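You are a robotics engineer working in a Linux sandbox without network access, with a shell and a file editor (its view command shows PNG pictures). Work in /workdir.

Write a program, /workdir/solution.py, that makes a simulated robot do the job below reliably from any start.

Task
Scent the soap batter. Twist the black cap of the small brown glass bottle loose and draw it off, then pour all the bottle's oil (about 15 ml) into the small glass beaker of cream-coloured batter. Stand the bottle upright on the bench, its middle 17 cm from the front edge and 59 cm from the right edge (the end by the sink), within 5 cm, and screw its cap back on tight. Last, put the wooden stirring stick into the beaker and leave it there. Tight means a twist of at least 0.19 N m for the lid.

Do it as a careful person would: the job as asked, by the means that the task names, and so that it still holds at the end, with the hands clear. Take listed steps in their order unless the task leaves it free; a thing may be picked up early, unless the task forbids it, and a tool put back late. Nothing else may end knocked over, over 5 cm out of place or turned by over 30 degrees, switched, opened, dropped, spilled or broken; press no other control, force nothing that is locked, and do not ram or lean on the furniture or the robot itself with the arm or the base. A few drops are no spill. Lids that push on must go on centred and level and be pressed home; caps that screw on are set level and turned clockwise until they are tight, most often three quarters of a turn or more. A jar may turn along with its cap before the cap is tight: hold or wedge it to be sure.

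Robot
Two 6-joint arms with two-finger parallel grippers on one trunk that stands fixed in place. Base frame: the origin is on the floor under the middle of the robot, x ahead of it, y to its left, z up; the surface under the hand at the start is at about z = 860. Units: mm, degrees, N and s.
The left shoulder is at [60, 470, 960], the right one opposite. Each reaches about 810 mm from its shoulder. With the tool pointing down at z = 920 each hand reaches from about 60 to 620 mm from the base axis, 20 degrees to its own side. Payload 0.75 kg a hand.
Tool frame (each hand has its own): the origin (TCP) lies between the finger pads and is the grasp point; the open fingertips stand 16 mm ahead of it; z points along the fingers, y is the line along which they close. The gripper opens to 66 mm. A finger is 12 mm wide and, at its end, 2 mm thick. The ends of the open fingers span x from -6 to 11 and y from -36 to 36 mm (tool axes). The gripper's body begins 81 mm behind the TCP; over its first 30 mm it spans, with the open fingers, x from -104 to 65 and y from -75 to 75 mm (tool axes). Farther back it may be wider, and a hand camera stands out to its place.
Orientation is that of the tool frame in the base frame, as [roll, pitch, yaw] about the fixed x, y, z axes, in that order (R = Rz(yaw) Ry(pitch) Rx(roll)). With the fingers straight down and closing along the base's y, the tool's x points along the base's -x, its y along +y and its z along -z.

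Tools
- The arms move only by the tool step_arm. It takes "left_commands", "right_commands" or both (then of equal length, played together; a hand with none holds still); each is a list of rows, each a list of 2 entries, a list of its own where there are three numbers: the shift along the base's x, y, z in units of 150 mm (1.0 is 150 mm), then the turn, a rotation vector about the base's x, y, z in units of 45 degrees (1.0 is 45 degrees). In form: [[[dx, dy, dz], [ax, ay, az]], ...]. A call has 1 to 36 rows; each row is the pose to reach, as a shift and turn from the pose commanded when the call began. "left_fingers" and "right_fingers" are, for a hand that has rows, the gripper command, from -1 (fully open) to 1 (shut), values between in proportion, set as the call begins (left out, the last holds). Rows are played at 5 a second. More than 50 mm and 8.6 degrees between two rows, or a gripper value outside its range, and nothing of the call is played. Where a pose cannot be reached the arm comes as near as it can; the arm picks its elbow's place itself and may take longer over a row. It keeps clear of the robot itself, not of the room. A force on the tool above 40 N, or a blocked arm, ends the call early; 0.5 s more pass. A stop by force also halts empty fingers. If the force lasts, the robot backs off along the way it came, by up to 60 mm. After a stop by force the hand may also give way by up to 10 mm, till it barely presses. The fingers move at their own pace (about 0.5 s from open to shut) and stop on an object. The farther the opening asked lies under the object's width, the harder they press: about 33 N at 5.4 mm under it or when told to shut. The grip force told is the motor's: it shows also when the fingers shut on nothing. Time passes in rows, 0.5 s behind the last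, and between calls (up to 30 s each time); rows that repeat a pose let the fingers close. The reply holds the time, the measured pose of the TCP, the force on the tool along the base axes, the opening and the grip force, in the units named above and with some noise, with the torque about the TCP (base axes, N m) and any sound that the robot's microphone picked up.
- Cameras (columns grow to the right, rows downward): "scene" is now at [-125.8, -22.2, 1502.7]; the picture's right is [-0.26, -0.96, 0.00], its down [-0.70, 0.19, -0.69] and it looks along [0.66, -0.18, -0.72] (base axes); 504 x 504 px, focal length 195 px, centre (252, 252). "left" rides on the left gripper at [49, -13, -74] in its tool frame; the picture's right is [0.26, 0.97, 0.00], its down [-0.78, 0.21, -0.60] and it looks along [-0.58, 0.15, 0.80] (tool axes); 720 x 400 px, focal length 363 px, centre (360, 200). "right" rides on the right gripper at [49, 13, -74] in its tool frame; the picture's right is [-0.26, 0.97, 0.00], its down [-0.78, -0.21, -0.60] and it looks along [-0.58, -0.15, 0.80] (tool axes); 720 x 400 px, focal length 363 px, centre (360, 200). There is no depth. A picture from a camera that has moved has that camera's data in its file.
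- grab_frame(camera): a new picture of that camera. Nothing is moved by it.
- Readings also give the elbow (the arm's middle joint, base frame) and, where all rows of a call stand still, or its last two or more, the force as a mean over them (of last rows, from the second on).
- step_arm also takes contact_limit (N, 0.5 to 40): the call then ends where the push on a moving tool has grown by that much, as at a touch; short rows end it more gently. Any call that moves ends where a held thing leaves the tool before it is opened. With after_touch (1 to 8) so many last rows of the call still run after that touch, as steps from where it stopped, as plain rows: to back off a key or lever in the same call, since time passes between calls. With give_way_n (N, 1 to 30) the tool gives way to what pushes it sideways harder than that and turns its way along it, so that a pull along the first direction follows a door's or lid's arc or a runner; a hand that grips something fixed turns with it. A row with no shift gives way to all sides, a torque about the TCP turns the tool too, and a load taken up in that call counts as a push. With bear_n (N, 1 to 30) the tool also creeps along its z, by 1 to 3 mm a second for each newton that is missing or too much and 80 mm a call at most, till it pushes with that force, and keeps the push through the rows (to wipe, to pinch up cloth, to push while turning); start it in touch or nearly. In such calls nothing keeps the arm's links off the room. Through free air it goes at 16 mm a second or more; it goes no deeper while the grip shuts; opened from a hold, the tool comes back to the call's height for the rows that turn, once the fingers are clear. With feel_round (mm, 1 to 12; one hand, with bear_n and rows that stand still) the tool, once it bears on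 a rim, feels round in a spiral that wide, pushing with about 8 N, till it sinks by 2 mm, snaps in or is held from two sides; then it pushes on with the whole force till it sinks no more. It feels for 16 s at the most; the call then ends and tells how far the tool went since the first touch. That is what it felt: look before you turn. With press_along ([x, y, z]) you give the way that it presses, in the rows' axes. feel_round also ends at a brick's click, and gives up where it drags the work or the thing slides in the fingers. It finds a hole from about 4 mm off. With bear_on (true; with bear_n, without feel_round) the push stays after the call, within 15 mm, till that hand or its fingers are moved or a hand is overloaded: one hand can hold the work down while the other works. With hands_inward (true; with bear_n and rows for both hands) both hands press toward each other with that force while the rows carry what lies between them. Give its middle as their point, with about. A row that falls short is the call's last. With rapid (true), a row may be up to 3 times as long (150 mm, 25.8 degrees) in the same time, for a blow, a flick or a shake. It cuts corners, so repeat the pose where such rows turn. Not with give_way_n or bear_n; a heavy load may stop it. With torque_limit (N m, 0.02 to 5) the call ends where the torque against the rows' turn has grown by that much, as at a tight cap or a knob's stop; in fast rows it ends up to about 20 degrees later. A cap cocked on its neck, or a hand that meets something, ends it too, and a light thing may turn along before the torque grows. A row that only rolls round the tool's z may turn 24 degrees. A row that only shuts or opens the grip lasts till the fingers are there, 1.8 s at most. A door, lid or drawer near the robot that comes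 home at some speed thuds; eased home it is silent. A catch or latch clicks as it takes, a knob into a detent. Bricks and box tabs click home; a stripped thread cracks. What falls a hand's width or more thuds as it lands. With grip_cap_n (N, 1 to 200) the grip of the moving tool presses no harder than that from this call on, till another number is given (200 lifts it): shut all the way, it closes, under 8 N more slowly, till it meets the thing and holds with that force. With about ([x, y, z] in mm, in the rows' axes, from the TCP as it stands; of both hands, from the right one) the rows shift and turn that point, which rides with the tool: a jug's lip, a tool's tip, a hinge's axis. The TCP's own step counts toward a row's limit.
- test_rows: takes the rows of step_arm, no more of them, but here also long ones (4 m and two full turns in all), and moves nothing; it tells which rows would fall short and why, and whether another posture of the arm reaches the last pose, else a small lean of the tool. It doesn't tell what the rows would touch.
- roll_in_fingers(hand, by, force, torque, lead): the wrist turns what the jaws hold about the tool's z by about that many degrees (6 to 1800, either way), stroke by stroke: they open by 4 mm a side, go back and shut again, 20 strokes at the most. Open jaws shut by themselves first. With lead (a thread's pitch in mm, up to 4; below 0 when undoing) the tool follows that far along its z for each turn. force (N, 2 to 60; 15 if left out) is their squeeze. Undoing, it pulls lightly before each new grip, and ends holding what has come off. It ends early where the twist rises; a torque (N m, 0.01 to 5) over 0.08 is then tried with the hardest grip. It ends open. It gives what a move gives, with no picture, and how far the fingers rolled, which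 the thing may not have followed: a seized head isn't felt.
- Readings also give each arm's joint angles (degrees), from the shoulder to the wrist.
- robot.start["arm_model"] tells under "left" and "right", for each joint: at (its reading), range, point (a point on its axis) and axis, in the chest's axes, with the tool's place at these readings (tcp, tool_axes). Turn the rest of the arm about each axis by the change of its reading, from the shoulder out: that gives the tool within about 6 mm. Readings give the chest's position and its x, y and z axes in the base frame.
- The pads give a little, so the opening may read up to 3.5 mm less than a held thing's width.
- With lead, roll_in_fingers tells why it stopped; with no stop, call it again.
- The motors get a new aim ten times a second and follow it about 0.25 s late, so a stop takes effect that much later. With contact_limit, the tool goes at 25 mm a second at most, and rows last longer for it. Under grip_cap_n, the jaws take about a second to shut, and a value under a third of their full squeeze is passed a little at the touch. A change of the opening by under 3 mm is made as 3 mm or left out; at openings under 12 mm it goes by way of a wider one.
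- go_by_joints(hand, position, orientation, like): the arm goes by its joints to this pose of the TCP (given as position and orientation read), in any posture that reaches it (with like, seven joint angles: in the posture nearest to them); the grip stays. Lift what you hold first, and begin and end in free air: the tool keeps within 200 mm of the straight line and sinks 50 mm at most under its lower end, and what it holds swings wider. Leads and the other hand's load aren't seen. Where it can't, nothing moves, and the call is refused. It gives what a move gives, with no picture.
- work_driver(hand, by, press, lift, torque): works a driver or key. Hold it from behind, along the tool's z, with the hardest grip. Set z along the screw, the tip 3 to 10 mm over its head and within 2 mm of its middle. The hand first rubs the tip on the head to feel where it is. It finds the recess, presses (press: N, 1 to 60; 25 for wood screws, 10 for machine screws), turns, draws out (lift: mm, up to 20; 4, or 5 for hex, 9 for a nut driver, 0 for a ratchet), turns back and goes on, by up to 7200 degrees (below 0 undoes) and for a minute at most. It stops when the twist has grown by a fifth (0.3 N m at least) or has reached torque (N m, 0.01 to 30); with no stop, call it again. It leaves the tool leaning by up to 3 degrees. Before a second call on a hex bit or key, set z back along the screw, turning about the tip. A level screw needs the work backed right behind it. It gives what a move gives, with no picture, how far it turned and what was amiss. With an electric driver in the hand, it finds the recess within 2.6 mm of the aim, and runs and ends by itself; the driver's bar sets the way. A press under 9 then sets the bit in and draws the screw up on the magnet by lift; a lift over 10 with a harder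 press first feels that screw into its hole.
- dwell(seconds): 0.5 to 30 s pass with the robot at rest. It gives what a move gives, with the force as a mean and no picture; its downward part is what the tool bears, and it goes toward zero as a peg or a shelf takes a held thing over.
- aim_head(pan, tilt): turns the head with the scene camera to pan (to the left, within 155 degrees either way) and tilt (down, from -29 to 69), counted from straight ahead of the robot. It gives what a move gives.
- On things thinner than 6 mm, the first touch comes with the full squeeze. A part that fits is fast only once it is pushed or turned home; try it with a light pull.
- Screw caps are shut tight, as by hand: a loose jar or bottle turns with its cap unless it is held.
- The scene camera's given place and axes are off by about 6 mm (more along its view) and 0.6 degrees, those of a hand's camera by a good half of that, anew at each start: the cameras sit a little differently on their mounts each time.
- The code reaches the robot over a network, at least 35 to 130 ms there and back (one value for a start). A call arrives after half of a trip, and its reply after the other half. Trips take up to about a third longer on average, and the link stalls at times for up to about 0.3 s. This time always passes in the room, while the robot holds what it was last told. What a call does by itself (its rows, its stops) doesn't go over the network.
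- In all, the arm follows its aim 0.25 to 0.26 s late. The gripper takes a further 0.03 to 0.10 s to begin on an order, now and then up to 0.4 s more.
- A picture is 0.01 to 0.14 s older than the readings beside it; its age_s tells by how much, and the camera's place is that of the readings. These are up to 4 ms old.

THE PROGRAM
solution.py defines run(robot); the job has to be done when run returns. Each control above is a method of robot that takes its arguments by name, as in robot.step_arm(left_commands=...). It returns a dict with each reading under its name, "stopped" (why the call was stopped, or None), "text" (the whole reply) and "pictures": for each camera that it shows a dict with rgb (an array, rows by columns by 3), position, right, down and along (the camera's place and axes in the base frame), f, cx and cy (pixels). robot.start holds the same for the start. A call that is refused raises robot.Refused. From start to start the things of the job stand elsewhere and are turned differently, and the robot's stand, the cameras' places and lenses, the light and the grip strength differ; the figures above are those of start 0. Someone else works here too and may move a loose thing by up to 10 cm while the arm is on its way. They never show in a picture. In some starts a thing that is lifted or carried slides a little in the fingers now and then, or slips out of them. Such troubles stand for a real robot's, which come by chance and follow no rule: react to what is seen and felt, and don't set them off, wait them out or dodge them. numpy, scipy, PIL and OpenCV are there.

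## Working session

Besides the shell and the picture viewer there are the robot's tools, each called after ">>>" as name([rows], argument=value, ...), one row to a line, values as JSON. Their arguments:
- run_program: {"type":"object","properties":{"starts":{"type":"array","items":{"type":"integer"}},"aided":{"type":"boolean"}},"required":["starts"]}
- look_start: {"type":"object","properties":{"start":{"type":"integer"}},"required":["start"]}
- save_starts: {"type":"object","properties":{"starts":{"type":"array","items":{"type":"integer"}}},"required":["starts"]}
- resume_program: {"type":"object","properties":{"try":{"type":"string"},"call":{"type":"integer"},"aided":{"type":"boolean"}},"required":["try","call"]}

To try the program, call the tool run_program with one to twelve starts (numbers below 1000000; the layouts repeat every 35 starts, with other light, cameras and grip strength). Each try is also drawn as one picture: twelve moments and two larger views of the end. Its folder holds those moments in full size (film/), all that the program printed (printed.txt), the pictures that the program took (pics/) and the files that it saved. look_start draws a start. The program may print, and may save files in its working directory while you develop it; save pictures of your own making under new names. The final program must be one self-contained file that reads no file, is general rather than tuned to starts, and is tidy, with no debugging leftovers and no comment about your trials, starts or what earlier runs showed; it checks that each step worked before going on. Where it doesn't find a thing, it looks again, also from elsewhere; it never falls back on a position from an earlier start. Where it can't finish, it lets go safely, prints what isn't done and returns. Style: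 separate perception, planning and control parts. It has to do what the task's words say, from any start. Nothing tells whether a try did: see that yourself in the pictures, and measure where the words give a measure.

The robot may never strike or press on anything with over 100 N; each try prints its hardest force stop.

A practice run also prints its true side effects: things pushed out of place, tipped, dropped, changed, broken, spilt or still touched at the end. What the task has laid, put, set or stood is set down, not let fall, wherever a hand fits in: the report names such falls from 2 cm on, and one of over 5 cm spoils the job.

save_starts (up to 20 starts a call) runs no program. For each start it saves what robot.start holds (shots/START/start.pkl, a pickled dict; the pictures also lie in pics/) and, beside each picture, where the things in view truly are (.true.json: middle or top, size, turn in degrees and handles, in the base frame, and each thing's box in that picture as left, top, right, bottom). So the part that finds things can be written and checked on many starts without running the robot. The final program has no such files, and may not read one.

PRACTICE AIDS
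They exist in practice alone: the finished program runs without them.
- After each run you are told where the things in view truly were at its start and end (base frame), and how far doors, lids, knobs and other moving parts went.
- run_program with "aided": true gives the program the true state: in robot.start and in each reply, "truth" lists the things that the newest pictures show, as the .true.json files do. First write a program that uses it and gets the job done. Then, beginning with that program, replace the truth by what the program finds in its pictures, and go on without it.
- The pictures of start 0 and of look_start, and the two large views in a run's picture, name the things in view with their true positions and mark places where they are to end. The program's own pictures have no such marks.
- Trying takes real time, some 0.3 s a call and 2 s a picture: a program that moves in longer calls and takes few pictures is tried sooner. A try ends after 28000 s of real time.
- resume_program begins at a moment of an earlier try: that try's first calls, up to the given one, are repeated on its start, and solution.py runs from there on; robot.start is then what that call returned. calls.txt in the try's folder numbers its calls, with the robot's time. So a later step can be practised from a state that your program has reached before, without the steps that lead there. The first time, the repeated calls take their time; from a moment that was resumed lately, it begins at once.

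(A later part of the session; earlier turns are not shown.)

View /workdir/v/m1.png

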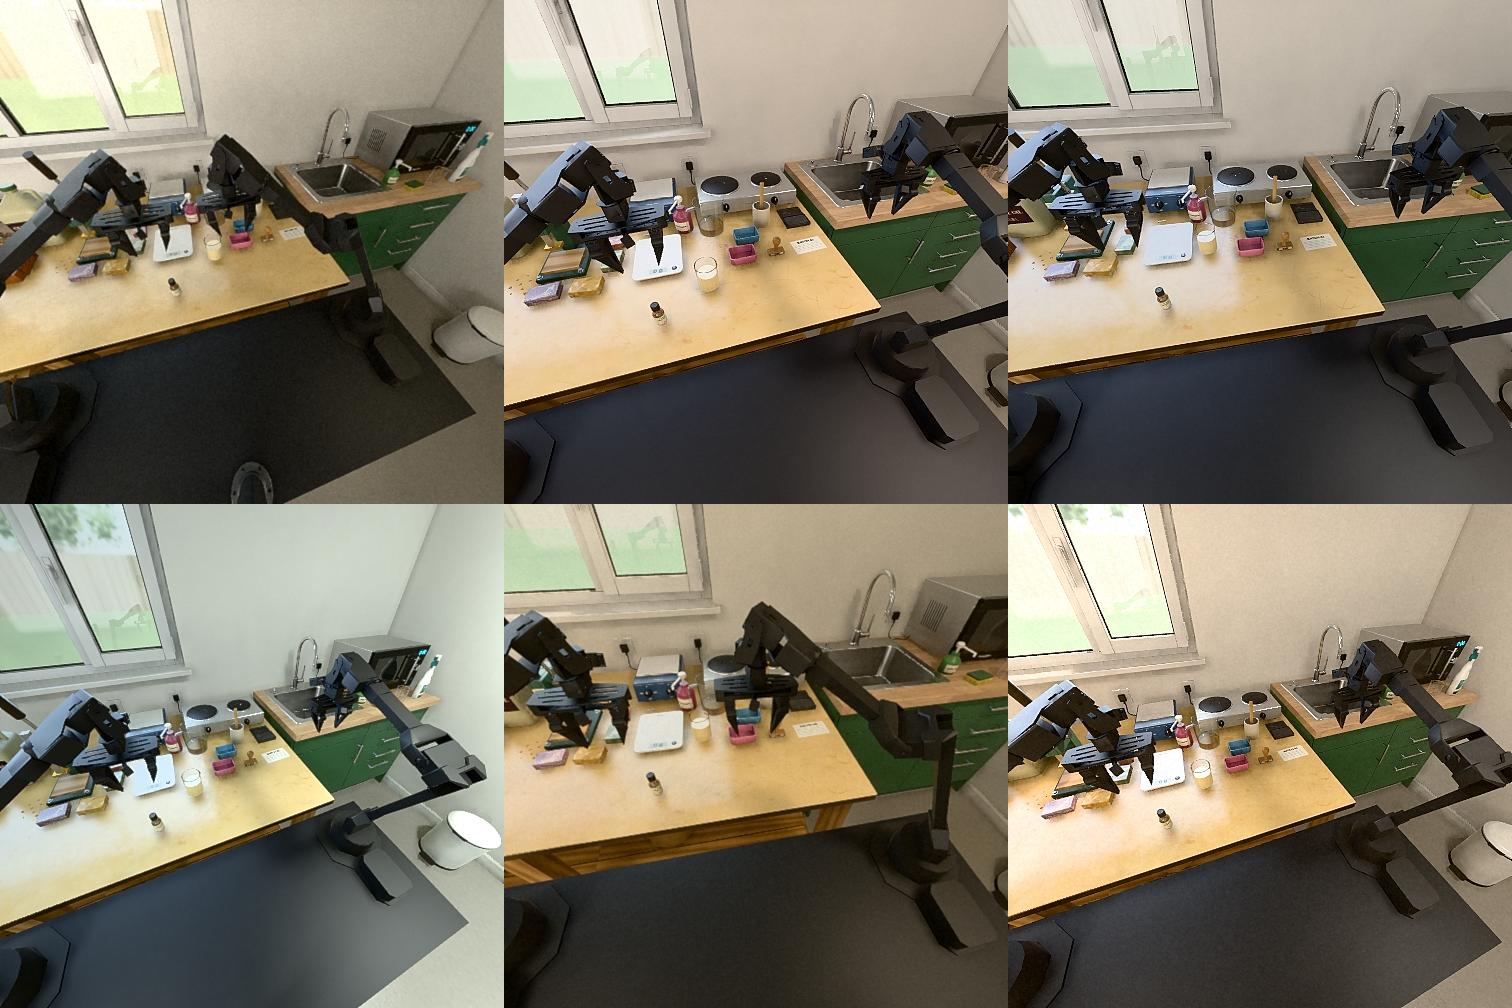

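View /workdir/v/m2.png

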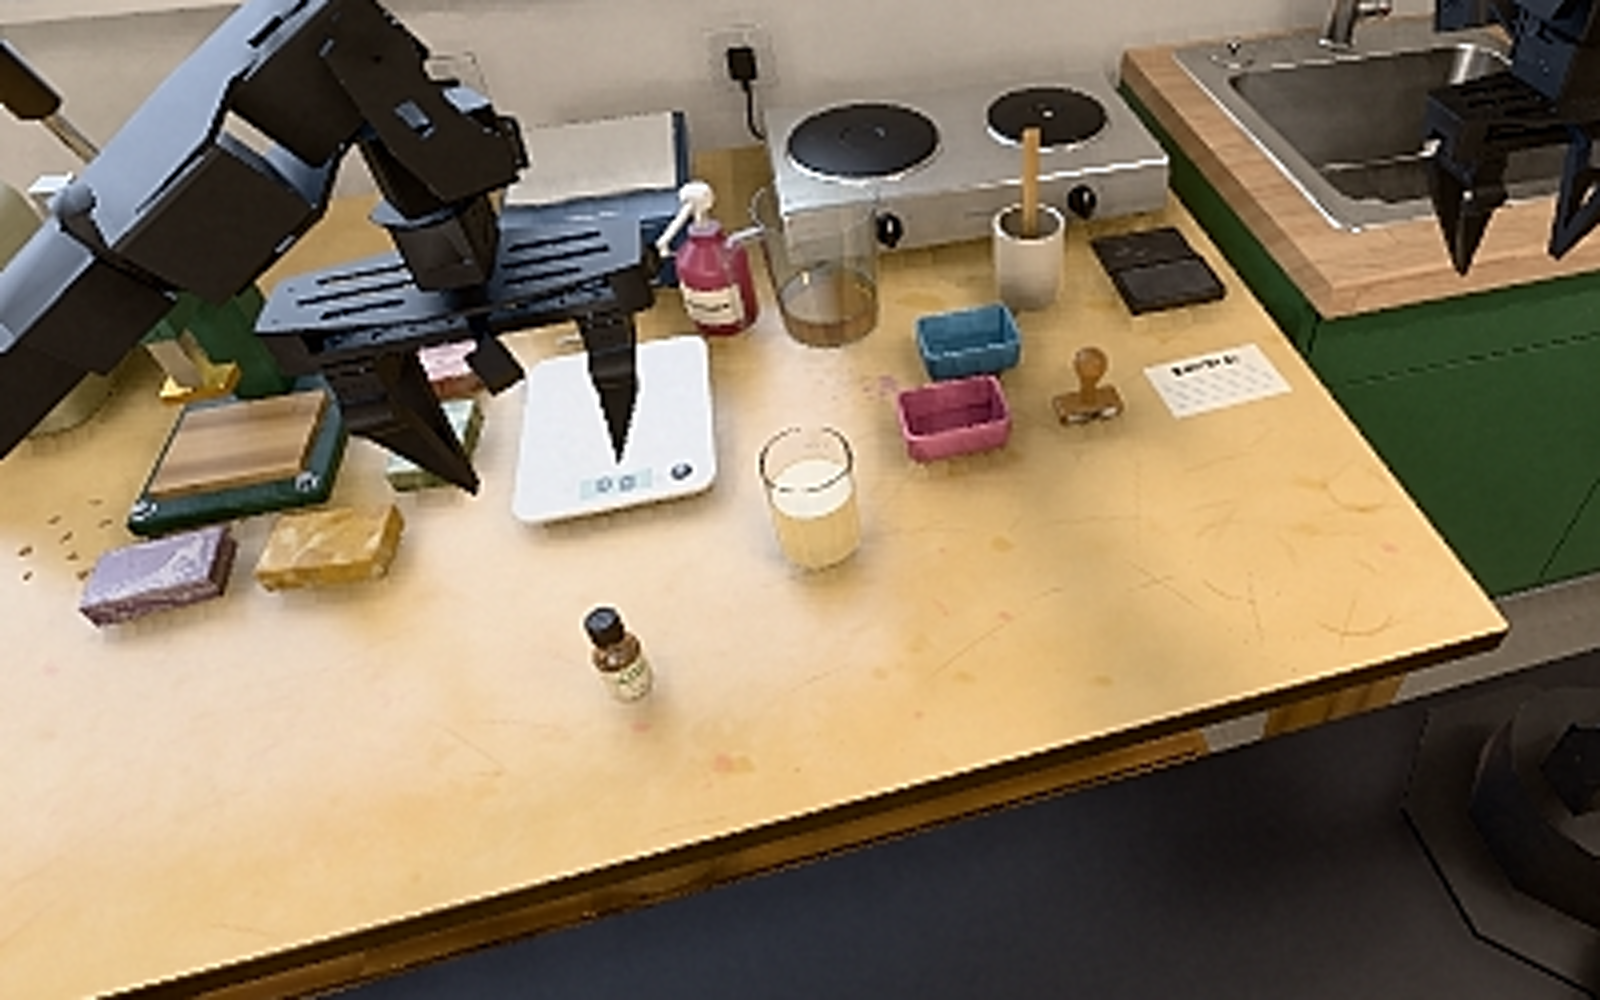

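View /workdir/v/m3.png

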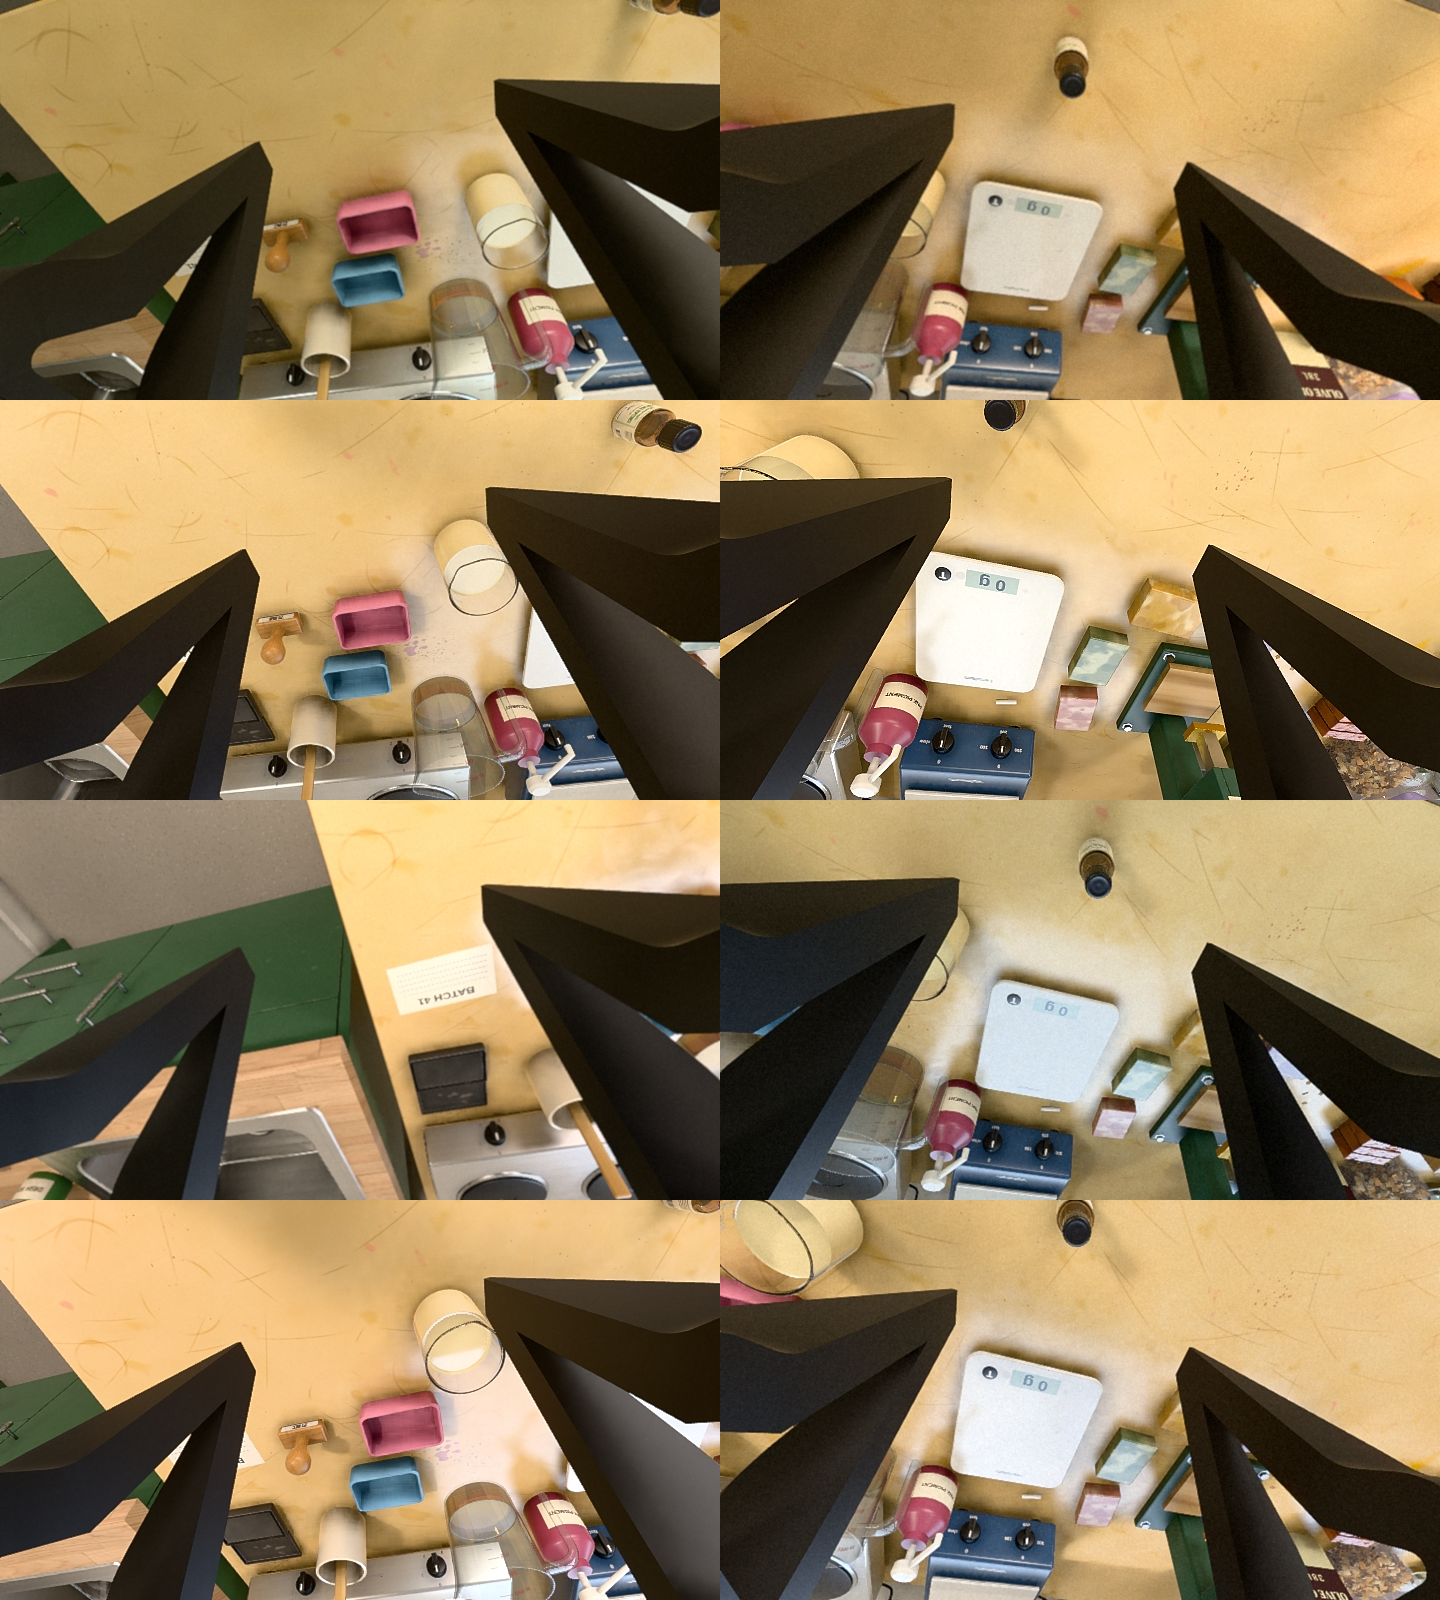

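```bash
cd /workdir; mkdir -p dev; cat > dev/base.py <<'E'
import numpy as np, cv2, pickle, time
from scipy.spatial.transform import Rotation as Rot
def rpy(a): return Rot.from_euler('xyz',a,degrees=True).as_matrix()
def torpy(R): return Rot.from_matrix(R).as_euler('xyz',degrees=True)
def rv(v): return Rot.from_rotvec(np.asarray(v,float),degrees=True).as_matrix()
def torv(R): return Rot.from_matrix(R).as_rotvec(degrees=True)
def aim(yaw,pitch,roll=0):
    """tool z at heading yaw, pitch below level; roll 0: tool x down"""
    y,p=np.radians([yaw,pitch])
    z=np.array([np.cos(y)*np.cos(p),np.sin(y)*np.cos(p),-np.sin(p)])
    Y=np.array([-np.sin(y),np.cos(y),0]); x=np.cross(Y,z)
    return np.column_stack([x,Y,z])@rv([0,0,roll])
class Bot:
    def __init__(s,robot):
        s.r=robot; s.last=dict(robot.start); s.log=[]
    def take(s,rep,tag=''):
        s.last.update({k:v for k,v in rep.items()})
        return rep
    def pose(s,h): return np.array(s.last[h+'_position'],float), rpy(s.last[h+'_orientation'])
    def show(s,h,tag=''):
        L=s.last
        print(f"{tag} t={L['time_s']} {h} p={L[h+'_position']} o={L[h+'_orientation']} q={L[h+'_joint angles']} F={L[h+'_contact_force']} T={L[h+'_ft_torque']} w={L[h+'_grip_width']} ff={L[h+'_finger_force']} st={L.get('stopped')}")
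    def rows(s,h,p,R,step=30,ang=6,hold=0):
        p0,R0=s.pose(h); d=np.asarray(p,float)-p0; w=torv(R@R0.T) if R is not None else np.zeros(3)
        n=int(max(1,np.ceil(np.linalg.norm(d)/step),np.ceil(np.linalg.norm(w)/ang)))
        n=min(n,36-hold)
        rows=[[list(d*k/n/150),list(w*k/n/45)] for k in range(1,n+1)]
        return rows+[rows[-1]]*hold
    def move(s,h,p,R=None,step=30,ang=6,hold=0,fingers=None,**kw):
        a={h+'_commands':s.rows(h,p,R,step,ang,hold)}
        if fingers is not None: a[h+'_fingers']=fingers
        return s.take(s.r.step_arm(**a,**kw))
    def snap(s,cam,tag):
        rep=s.take(s.r.grab_frame(camera=cam))
        d={k:v for k,v in s.last.items() if k not in('pictures',)}
        d['pic']=dict(rep['pictures'][cam]); d['cam']=cam
        pickle.dump(d,open(f'{tag}.pkl','wb'))
        return d['pic']
E
cat > dev/e1.py <<'E'
def run(robot):
    import os
    print(os.getcwd(), [a for a in dir(robot) if not a.startswith('_')])
    b=Bot(robot)
    t=time.time()
    rep=b.move('left',[230,200,1161],None)
    print(time.time()-t, rep.keys(), rep['pictures'].keys(), type(rep['pictures'])); print(rep['text']); print(rep.get('truth'))
    t=time.time()
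    rep=b.move('right',[330,90,1050],aim(66,0))
    print(time.time()-t); b.show('right')
    rep=b.move('right',[330,90,1050],aim(66,0)); b.show('right')
    t=time.time()
    b.snap('left','a_l'); print(time.time()-t); print(b.last['text']); b.snap('right','a_r'); b.snap('scene','a_s')
    b.move('left',[200,60,1161],None); b.show('left')
    b.snap('left','b_l')
    b.move('right',[330,90,1050],aim(66,0,-90)); b.show('right')
    b.snap('left','c_l');b.snap('scene','c_s')
    b.move('right',[330,90,1050],aim(66,0,90),ang=8); b.show('right')
    b.snap('left','d_l');b.snap('scene','d_s')
    rep=robot.test_rows(right_commands=b.rows('right',[200,60,1200],None)); print(rep)
E
cat dev/base.py dev/e1.py > solution.py
```

```text
(no output)
```

>>> run_program(starts=[0], aided=true)

```text
start 0: the program ran to its end; ended at 13 s after 15 calls; force stops 0; side effects: none; picture: runs/004_start0/film.png
truly, at the start (base frame, mm): oil dropper bottle middle [330.0, 140.0, 900.0], turned -60.0 degrees; batter beaker middle [485.0, -28.0, 907.0], turned 55.0 degrees; soap bench top [675.0, 550.0, 860.0], turned -90.0 degrees; stirring stick middle [720.0, -280.0, 959.0], turned -90.0 degrees; lid middle [330.0, 140.0, 934.0], turned -60.0 degrees; soap mould middle [525.0, -150.0, 878.0], turned -90.0 degrees; kitchen scale tare button middle [524.0, 95.0, 879.0], slid to -0.0 (shut 0.0, open 2.0); rubber stamp middle [520.0, -280.0, 899.0], turned -90.0 degrees
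truly, at the end (base frame, mm): oil dropper bottle middle [330.0, 140.0, 900.0], turned -60.0 degrees; batter beaker middle [485.0, -28.0, 907.0], turned 55.0 degrees; stirring stick middle [720.0, -280.0, 959.0], turned -90.0 degrees; lid middle [330.0, 140.0, 934.0], turned -60.0 degrees; kitchen scale tare button middle [524.0, 95.0, 879.0], slid to -0.0 (shut 0.0, open 2.0); kitchen scale middle [610.0, 150.0, 869.0], turned -90.0 degrees; soap mould middle [525.0, -150.0, 878.0], turned -90.0 degrees; fresh calendula soap bar middle [520.0, 375.0, 872.0], turned -96.0 degrees; fresh juniper soap bar middle [625.0, 310.0, 872.0], turned -5.0 degrees; pink pigment pump middle [753.0, 51.0, 1004.0], slid to -0.0 (shut 0.0, open 13.0); measuring jug middle [720.0, -50.0, 932.0], turned 110.0 degrees
truly, parts that move: kitchen scale tare button slides from 0 (shut) to 2 (open) mm: -0 at the start, -0 to -0 on the way, -0 at the end; pink pigment pump slides from 0 (shut) to 13 (open) mm: -0 at the start, -0 to -0 on the way, -0 at the end
55.0, 82.6, -143.2] q=[65.5, 17.4, 0.0, 101.9, -171.0, 22.8, 175.2] F=[-2.8, -4.4, 5.3] T=[-0.35, 0.3, 0.01] w=66.0 ff=0.1 st=None
0.5775282382965088
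taken
 t=8.0 left p=[198.9, 66.4, 1164.6] o=[179.5, 0.0, 179.8] q=[71.0, 22.1, 0.0, 38.1, -0.1, 120.3, 70.8] F=[-7.7, 23.5, -18.9] T=[-0.28, -0.12, -0.01] w=66.0 ff=0.1 st=None
 t=10.6 right p=[325.1, 84.0, 1050.0] o=[-93.2, 37.7, -29.2] q=[65.3, 20.7, 0.0, 101.8, -174.8, 30.0, 123.3] F=[-5.2, -14.6, 1.2] T=[-0.03, -0.05, 0.08] w=66.0 ff=0.0 st=None
 t=12.8 right p=[324.9, 87.2, 1050.7] o=[-167.5, 87.0, -104.4] q=[65.3, 20.9, 0.0, 100.9, -175.5, 28.8, 175.4] F=[-6.8, -13.0, 0.4] T=[0.49, 0.06, -0.18] w=66.0 ff=0.0 st=None
{'stopped': None, 'text': 'every row is in reach', 'every row is in reach': '', 'truth': [{'name': 'oil dropper bottle', 'centre': [330.0, 140.0, 900.0], 'size': [32.0, 32.0, 80.0], 'yaw': -60.0, 'tilt': 0, 'foot_top_z': [860.0, 940.0]}, {'name': 'batter beaker', 'centre': [485.0, -28.0, 907.0], 'size': [75.0, 71.0, 95.0], 'yaw': 55.0, 'tilt': 0, 'foot_top_z': [860.0, 955.0]}, {'name': 'stirring stick', 'centre': [720.0, -280.0, 959.0], 'size': [16.0, 7.0, 190.0], 'yaw': -90.0, 'tilt': 0, 'foot_top_z': [864.0, 1054.0]}, {'name': 'lid', 'centre': [330.0, 140.0, 934.0], 'size': [24.0, 24.0, 18.0], 'yaw': -60.0, 'tilt': 0, 'foot_top_z': [925.0, 943.0]}, {'name': 'kitchen scale tare button', 'centre': [524.0, 95.0, 879.0], 'handles': [[524.0, 95.0, 881.0]], 'moves': 'slides', 'axis': [0.0, 0.0, -1.0], 'now': -0.0, 'shut_open': [0.0, 2.0]}, {'name': 'kitchen scale', 'centre': [610.0, 150.0, 869.0], 'size': [170.0, 220.0, 18.0], 'yaw': -90.0, 'tilt': 0, 'foot_top_z': [860.0, 878.0]}, {'name': 'soap mould', 'centre': [525.0, -150.0, 878.0], 'size': [98.0, 68.0, 36.0], 'yaw': -90.0, 'tilt': 0, 'foot_top_z': [860.0, 896.0]}, {'name': 'fresh calendula soap bar', 'centre': [520.0, 375.0, 872.0], 'size': [89.0, 61.0, 25.0], 'yaw': -96.0, 'tilt': 0, 'foot_top_z': [860.0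, 885.0]}, {'name': 'fresh juniper soap bar', 'centre': [625.0, 310.0, 872.0], 'size': [88.0, 60.0, 25.0], 'yaw': -5.0, 'tilt': 0, 'foot_top_z': [860.0, 885.0]}, {'name': 'pink pigment pump', 'centre': [753.0, 51.0, 1004.0], 'handles': [[765.0, 45.0, 1015.0]], 'moves': 'slides', 'axis': [0.0, 0.0, -1.0], 'now': -0.0, 'shut_open': [0.0, 13.0]}, {'name': 'measuring jug', 'centre': [720.0, -50.0, 932.0], 'size': [173.0, 120.0, 145.0], 'yaw': 110.0, 'tilt': 0, 'foot_top_z': [860.0, 1005.0], 'handles': [[693.0, 25.0, 940.0]]}], 'pictures': {}}
```

```bash
cd /workdir; ls -R runs/004_start0 | head -80; cut -c1-900 runs/004_start0/printed.txt | head -60; cat runs/004_start0/calls.txt
```

```text
runs/004_start0:
a_l.pkl
a_r.pkl
a_s.pkl
b_l.pkl
c_l.pkl
c_s.pkl
calls.txt
d_l.pkl
d_s.pkl
film
film.png
pics
printed.txt
solution.py

runs/004_start0/film:
00_0s.png
01_0s.png
02_5s.png
03_5s.png
04_6s.png
05_6s.png
06_11s.png
07_11s.png
08_13s.png
09_13s.png
10_13s.png
11_13s.png

runs/004_start0/pics:
000_left.json
000_left.png
000_right.json
000_right.png
000_scene.json
000_scene.png
005_left.json
005_left.png
006_right.json
006_right.png
007_scene.json
007_scene.png
009_left.json
009_left.png
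011_left.json
011_left.png
012_scene.json
012_scene.png
014_left.json
014_left.png
015_scene.json
015_scene.png
/workdir/runs/004_start0 ['Refused', 'start']
0.8392994403839111 dict_keys(['stopped', 'text', 'time_s', 'left_position', 'left_orientation', 'left_contact_force', 'left_ft_torque', 'left_grip_width', 'left_finger_force', 'left_joint angles', 'left_elbow', 'right_position', 'right_orientation', 'right_contact_force', 'right_ft_torque', 'right_grip_width', 'right_finger_force', 'right_joint angles', 'right_elbow', "left joints allow a turn about the tool's z of", 'chest position', 'chest axes', 'head pan, tilt', 'truth', 'pictures']) dict_keys([]) <class 'dict'>
time_s: 1.2
left_position: [230.7, 195.5, 1159.6]
left_orientation: [178.8, -0.7, 179.8]
left_contact_force: [7.0, -14.3, 12.3]
left_ft_torque: [0.27, 0.15, 0.04]
left_grip_width: 66.0
left_finger_force: 0.1
left_joint angles: [58.1, -2.9, 0.0, 74.2, 0.0, 110.2, 57.9]
left_elbow: [82.9, 433.2, 1263.0]
right_position: [279.1, -81.8, 1163.3]
right_orientation: [-179.6, -0.1, 180.0]
right_contact_force: [-8.8, -16.9, -15.3]
right_ft_torque: [0.39, -0.13, 0.04]
right_grip_width: 66.0
right_finger_force: 0.0
right_joint angles: [60.6, 30.3, 0.0, 24.3, -0.1, 125.8, 60.5]
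right_elbow: [159.1, -292.9, 1188.9]
left joints allow a turn about the tool's z of: [230.0, -110.0]
chest position: [0.1, 0.1, 960.0]
chest axes: [[1.0, 0.0, 0.0], [0.0, 1.0, 0.0], [0.0, 0.0, 1.0]]
head pan, tilt: [-15.3, 46.5]
[{'name': 'oil dropper bottle', 'centre': [330.0, 140.0, 900.0], 'size': [32.0, 32.0, 80.0], 'yaw': -60.0, 'tilt': 0, 'foot_top_z': [860.0, 940.0]}, {'name': 'batter beaker', 'centre': [485.0, -28.0, 907.0], 'size': [75.0, 71.0, 95.0], 'yaw': 55.0, 'tilt': 0, 'foot_top_z': [860.0, 955.0]}, {'name': 'soap bench', 'top': [675.0, 550.0, 860.0], 'size': [2120.0, 930.0], 'yaw': -90.0}, {'name': 'stirring stick', 'centre': [720.0, -280.0, 959.0], 'size': [16.0, 7.0, 190.0], 'yaw': -90.0, 'tilt': 0, 'foot_top_z': [864.0, 1054.0]}, {'name': 'lid', 'centre': [330.0, 140.0, 934.0], 'size': [24.0, 24.0, 18.0], 'yaw': -60.0, 'tilt': 0, 'foot_top_z': [925.0, 943.0]}, {'name': 'soap mould', 'centre': [525.0, -150.0, 878.0], 'size': [98.0, 68.0, 36.0], 'yaw': -90.0, 'tilt': 0, 'foot_top_z': [860.0, 896.0]}, {'name': 'rubber stamp', 'centre': [520.0, -280.0, 899.0], 'size': [62.0, 32.0, 78.0], 'yaw': -9
2.413543224334717
 t=5.4 right p=[321.5, 72.3, 1064.0] o=[149.8, 80.5, -148.9] q=[65.5, 15.9, 0.0, 101.9, -168.5, 19.9, 174.5] F=[0.1, 1.9, 6.8] T=[-0.4, 0.26, 0.05] w=66.0 ff=0.0 st=None
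 t=6.2 right p=[322.3, 76.6, 1058.5] o=[155.0, 82.6, -143.2] q=[65.5, 17.4, 0.0, 101.9, -171.0, 22.8, 175.2] F=[-2.8, -4.4, 5.3] T=[-0.35, 0.3, 0.01] w=66.0 ff=0.1 st=None
0.5775282382965088
taken
 t=8.0 left p=[198.9, 66.4, 1164.6] o=[179.5, 0.0, 179.8] q=[71.0, 22.1, 0.0, 38.1, -0.1, 120.3, 70.8] F=[-7.7, 23.5, -18.9] T=[-0.28, -0.12, -0.01] w=66.0 ff=0.1 st=None
 t=10.6 right p=[325.1, 84.0, 1050.0] o=[-93.2, 37.7, -29.2] q=[65.3, 20.7, 0.0, 101.8, -174.8, 30.0, 123.3] F=[-5.2, -14.6, 1.2] T=[-0.03, -0.05, 0.08] w=66.0 ff=0.0 st=None
 t=12.8 right p=[324.9, 87.2, 1050.7] o=[-167.5, 87.0, -104.4] q=[65.3, 20.9, 0.0, 100.9, -175.5, 28.8, 175.4] F=[-6.8, -13.0, 0.4] T=[0.49, 0.06, -0.18] w=66.0 ff=0.0 st=None
{'stopped': None, 'text': 'every row is in reach', 'every row is in reach': '', 'truth': [{'name': 'oil dropper bottle', 'centre': [330.0, 140.0, 900.0], 'size': [32.0, 32.0, 80.0], 'yaw': -60.0, 'tilt': 0, 'foot_top_z': [860.0, 940.0]}, {'name': 'batter beaker', 'centre': [485.0, -28.0, 907.0], 'size': [75.0, 71.0, 95.0], 'yaw': 55.0, 'tilt': 0, 'foot_top_z': [860.0, 955.0]}, {'name': 'stirring stick', 'centre': [720.0, -280.0, 959.0], 'size': [16.0, 7.0, 190.0], 'yaw': -90.0, 'tilt': 0, 'foot_top_z': [864.0, 1054.0]}, {'name': 'lid', 'centre': [330.0, 140.0, 934.0], 'size': [24.0, 24.0, 18.0], 'yaw': -60.0, 'tilt': 0, 'foot_top_z': [925.0, 943.0]}, {'name': 'kitchen scale tare button', 'centre': [524.0, 95.0, 879.0], 'handles': [[524.0, 95.0, 881.0]], 'moves': 'slides', 'axis': [0.0, 0.0, -1.0], 'now': -0.0, 'shut_open': [0.0, 2.0]}, {'name': 'kitchen scale', 'centre': [610.0, 150.0, 8
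1 1.2 s step_arm
2 5.4 s step_arm
3 6.2 s step_arm
4 6.3 s grab_frame
5 6.4 s grab_frame
6 6.4 s grab_frame
7 8.0 s step_arm
8 8.1 s grab_frame
9 10.6 s step_arm
10 10.7 s grab_frame
11 10.8 s grab_frame
12 12.8 s step_arm
13 12.8 s grab_frame
14 12.9 s grab_frame
15 13.0 s test_rows
```

View /workdir/runs/004_start0/film.png

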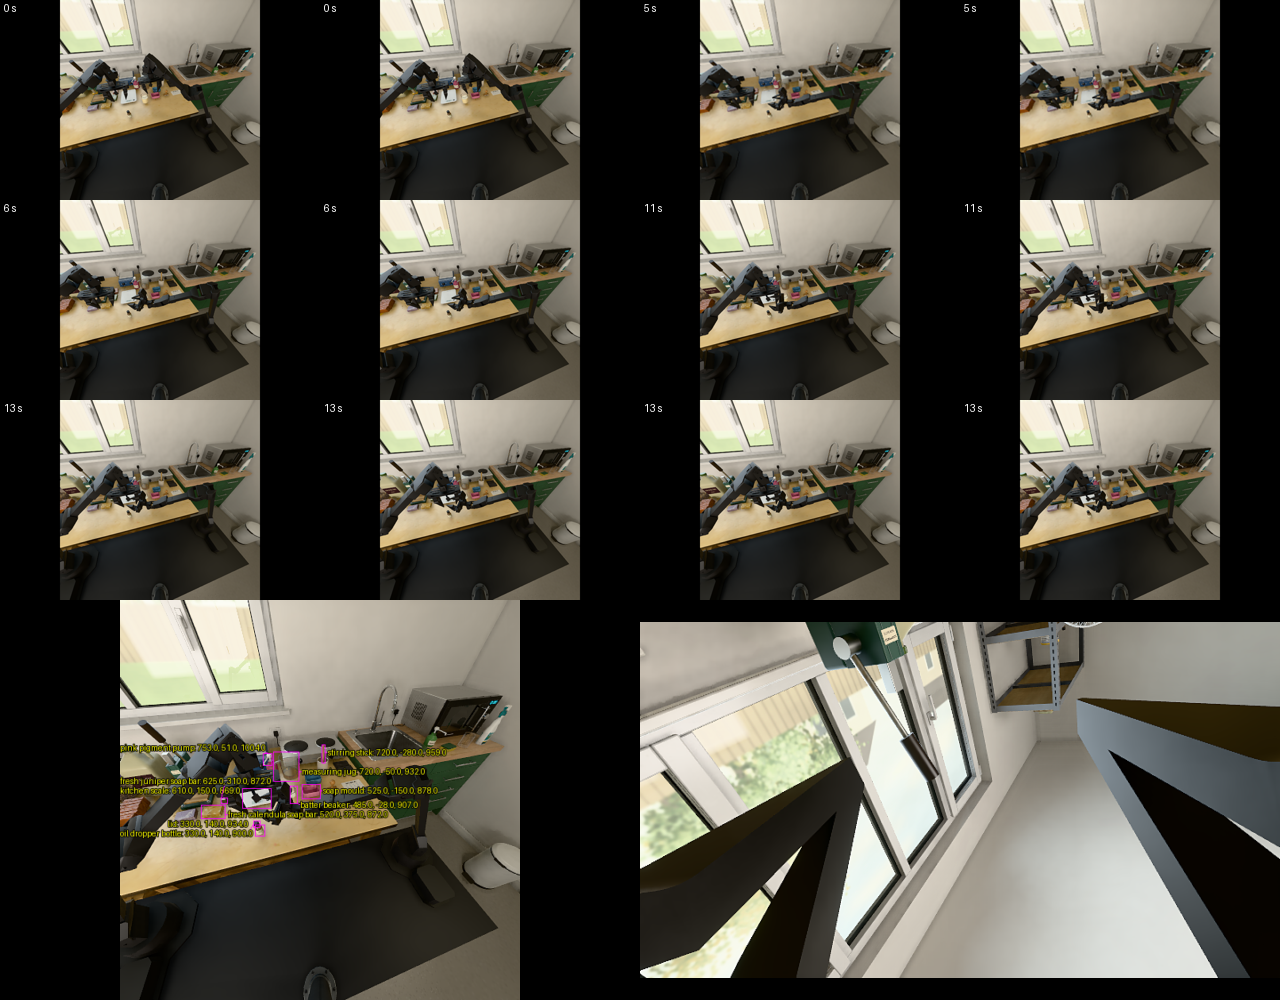

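```bash
cd /workdir; cat > dev/mm.py <<'E'
import sys,cv2,numpy as np
# mm.py out cols scale gamma files...
out,cols,sc,g=sys.argv[1],int(sys.argv[2]),float(sys.argv[3]),float(sys.argv[4])
ims=[]
for f in sys.argv[5:]:
    crop=None
    if '@' in f: f,c=f.split('@'); crop=list(map(int,c.split(',')))
    im=cv2.imread(f)
    if crop: im=im[crop[1]:crop[3],crop[0]:crop[2]]
    im=(255*(im/255.)**g).astype(np.uint8)
    im=cv2.resize(im,None,fx=sc,fy=sc,interpolation=cv2.INTER_CUBIC if sc>1 else cv2.INTER_AREA)
    cv2.putText(im,f.split('/')[-1][:-4],(3,12),0,0.45,(0,0,255),1)
    ims.append(im)
h=max(i.shape[0] for i in ims); w=max(i.shape[1] for i in ims)
rows=-(-len(ims)//cols)
M=np.zeros((rows*h,cols*w,3),np.uint8)
for k,i in enumerate(ims): M[k//cols*h:k//cols*h+i.shape[0],k%cols*w:k%cols*w+i.shape[1]]=i
cv2.imwrite(out,M)
E
R=runs/004_start0/pics; python3 dev/mm.py v/a.png 2 1 0.6 $R/005_left.png $R/009_left.png $R/011_left.png $R/014_left.png;  python3 dev/mm.py v/b.png 2 4 0.6 $R/007_scene.png@40,140,240,300 $R/012_scene.png@40,140,240,300
```

```text
(no output)
```

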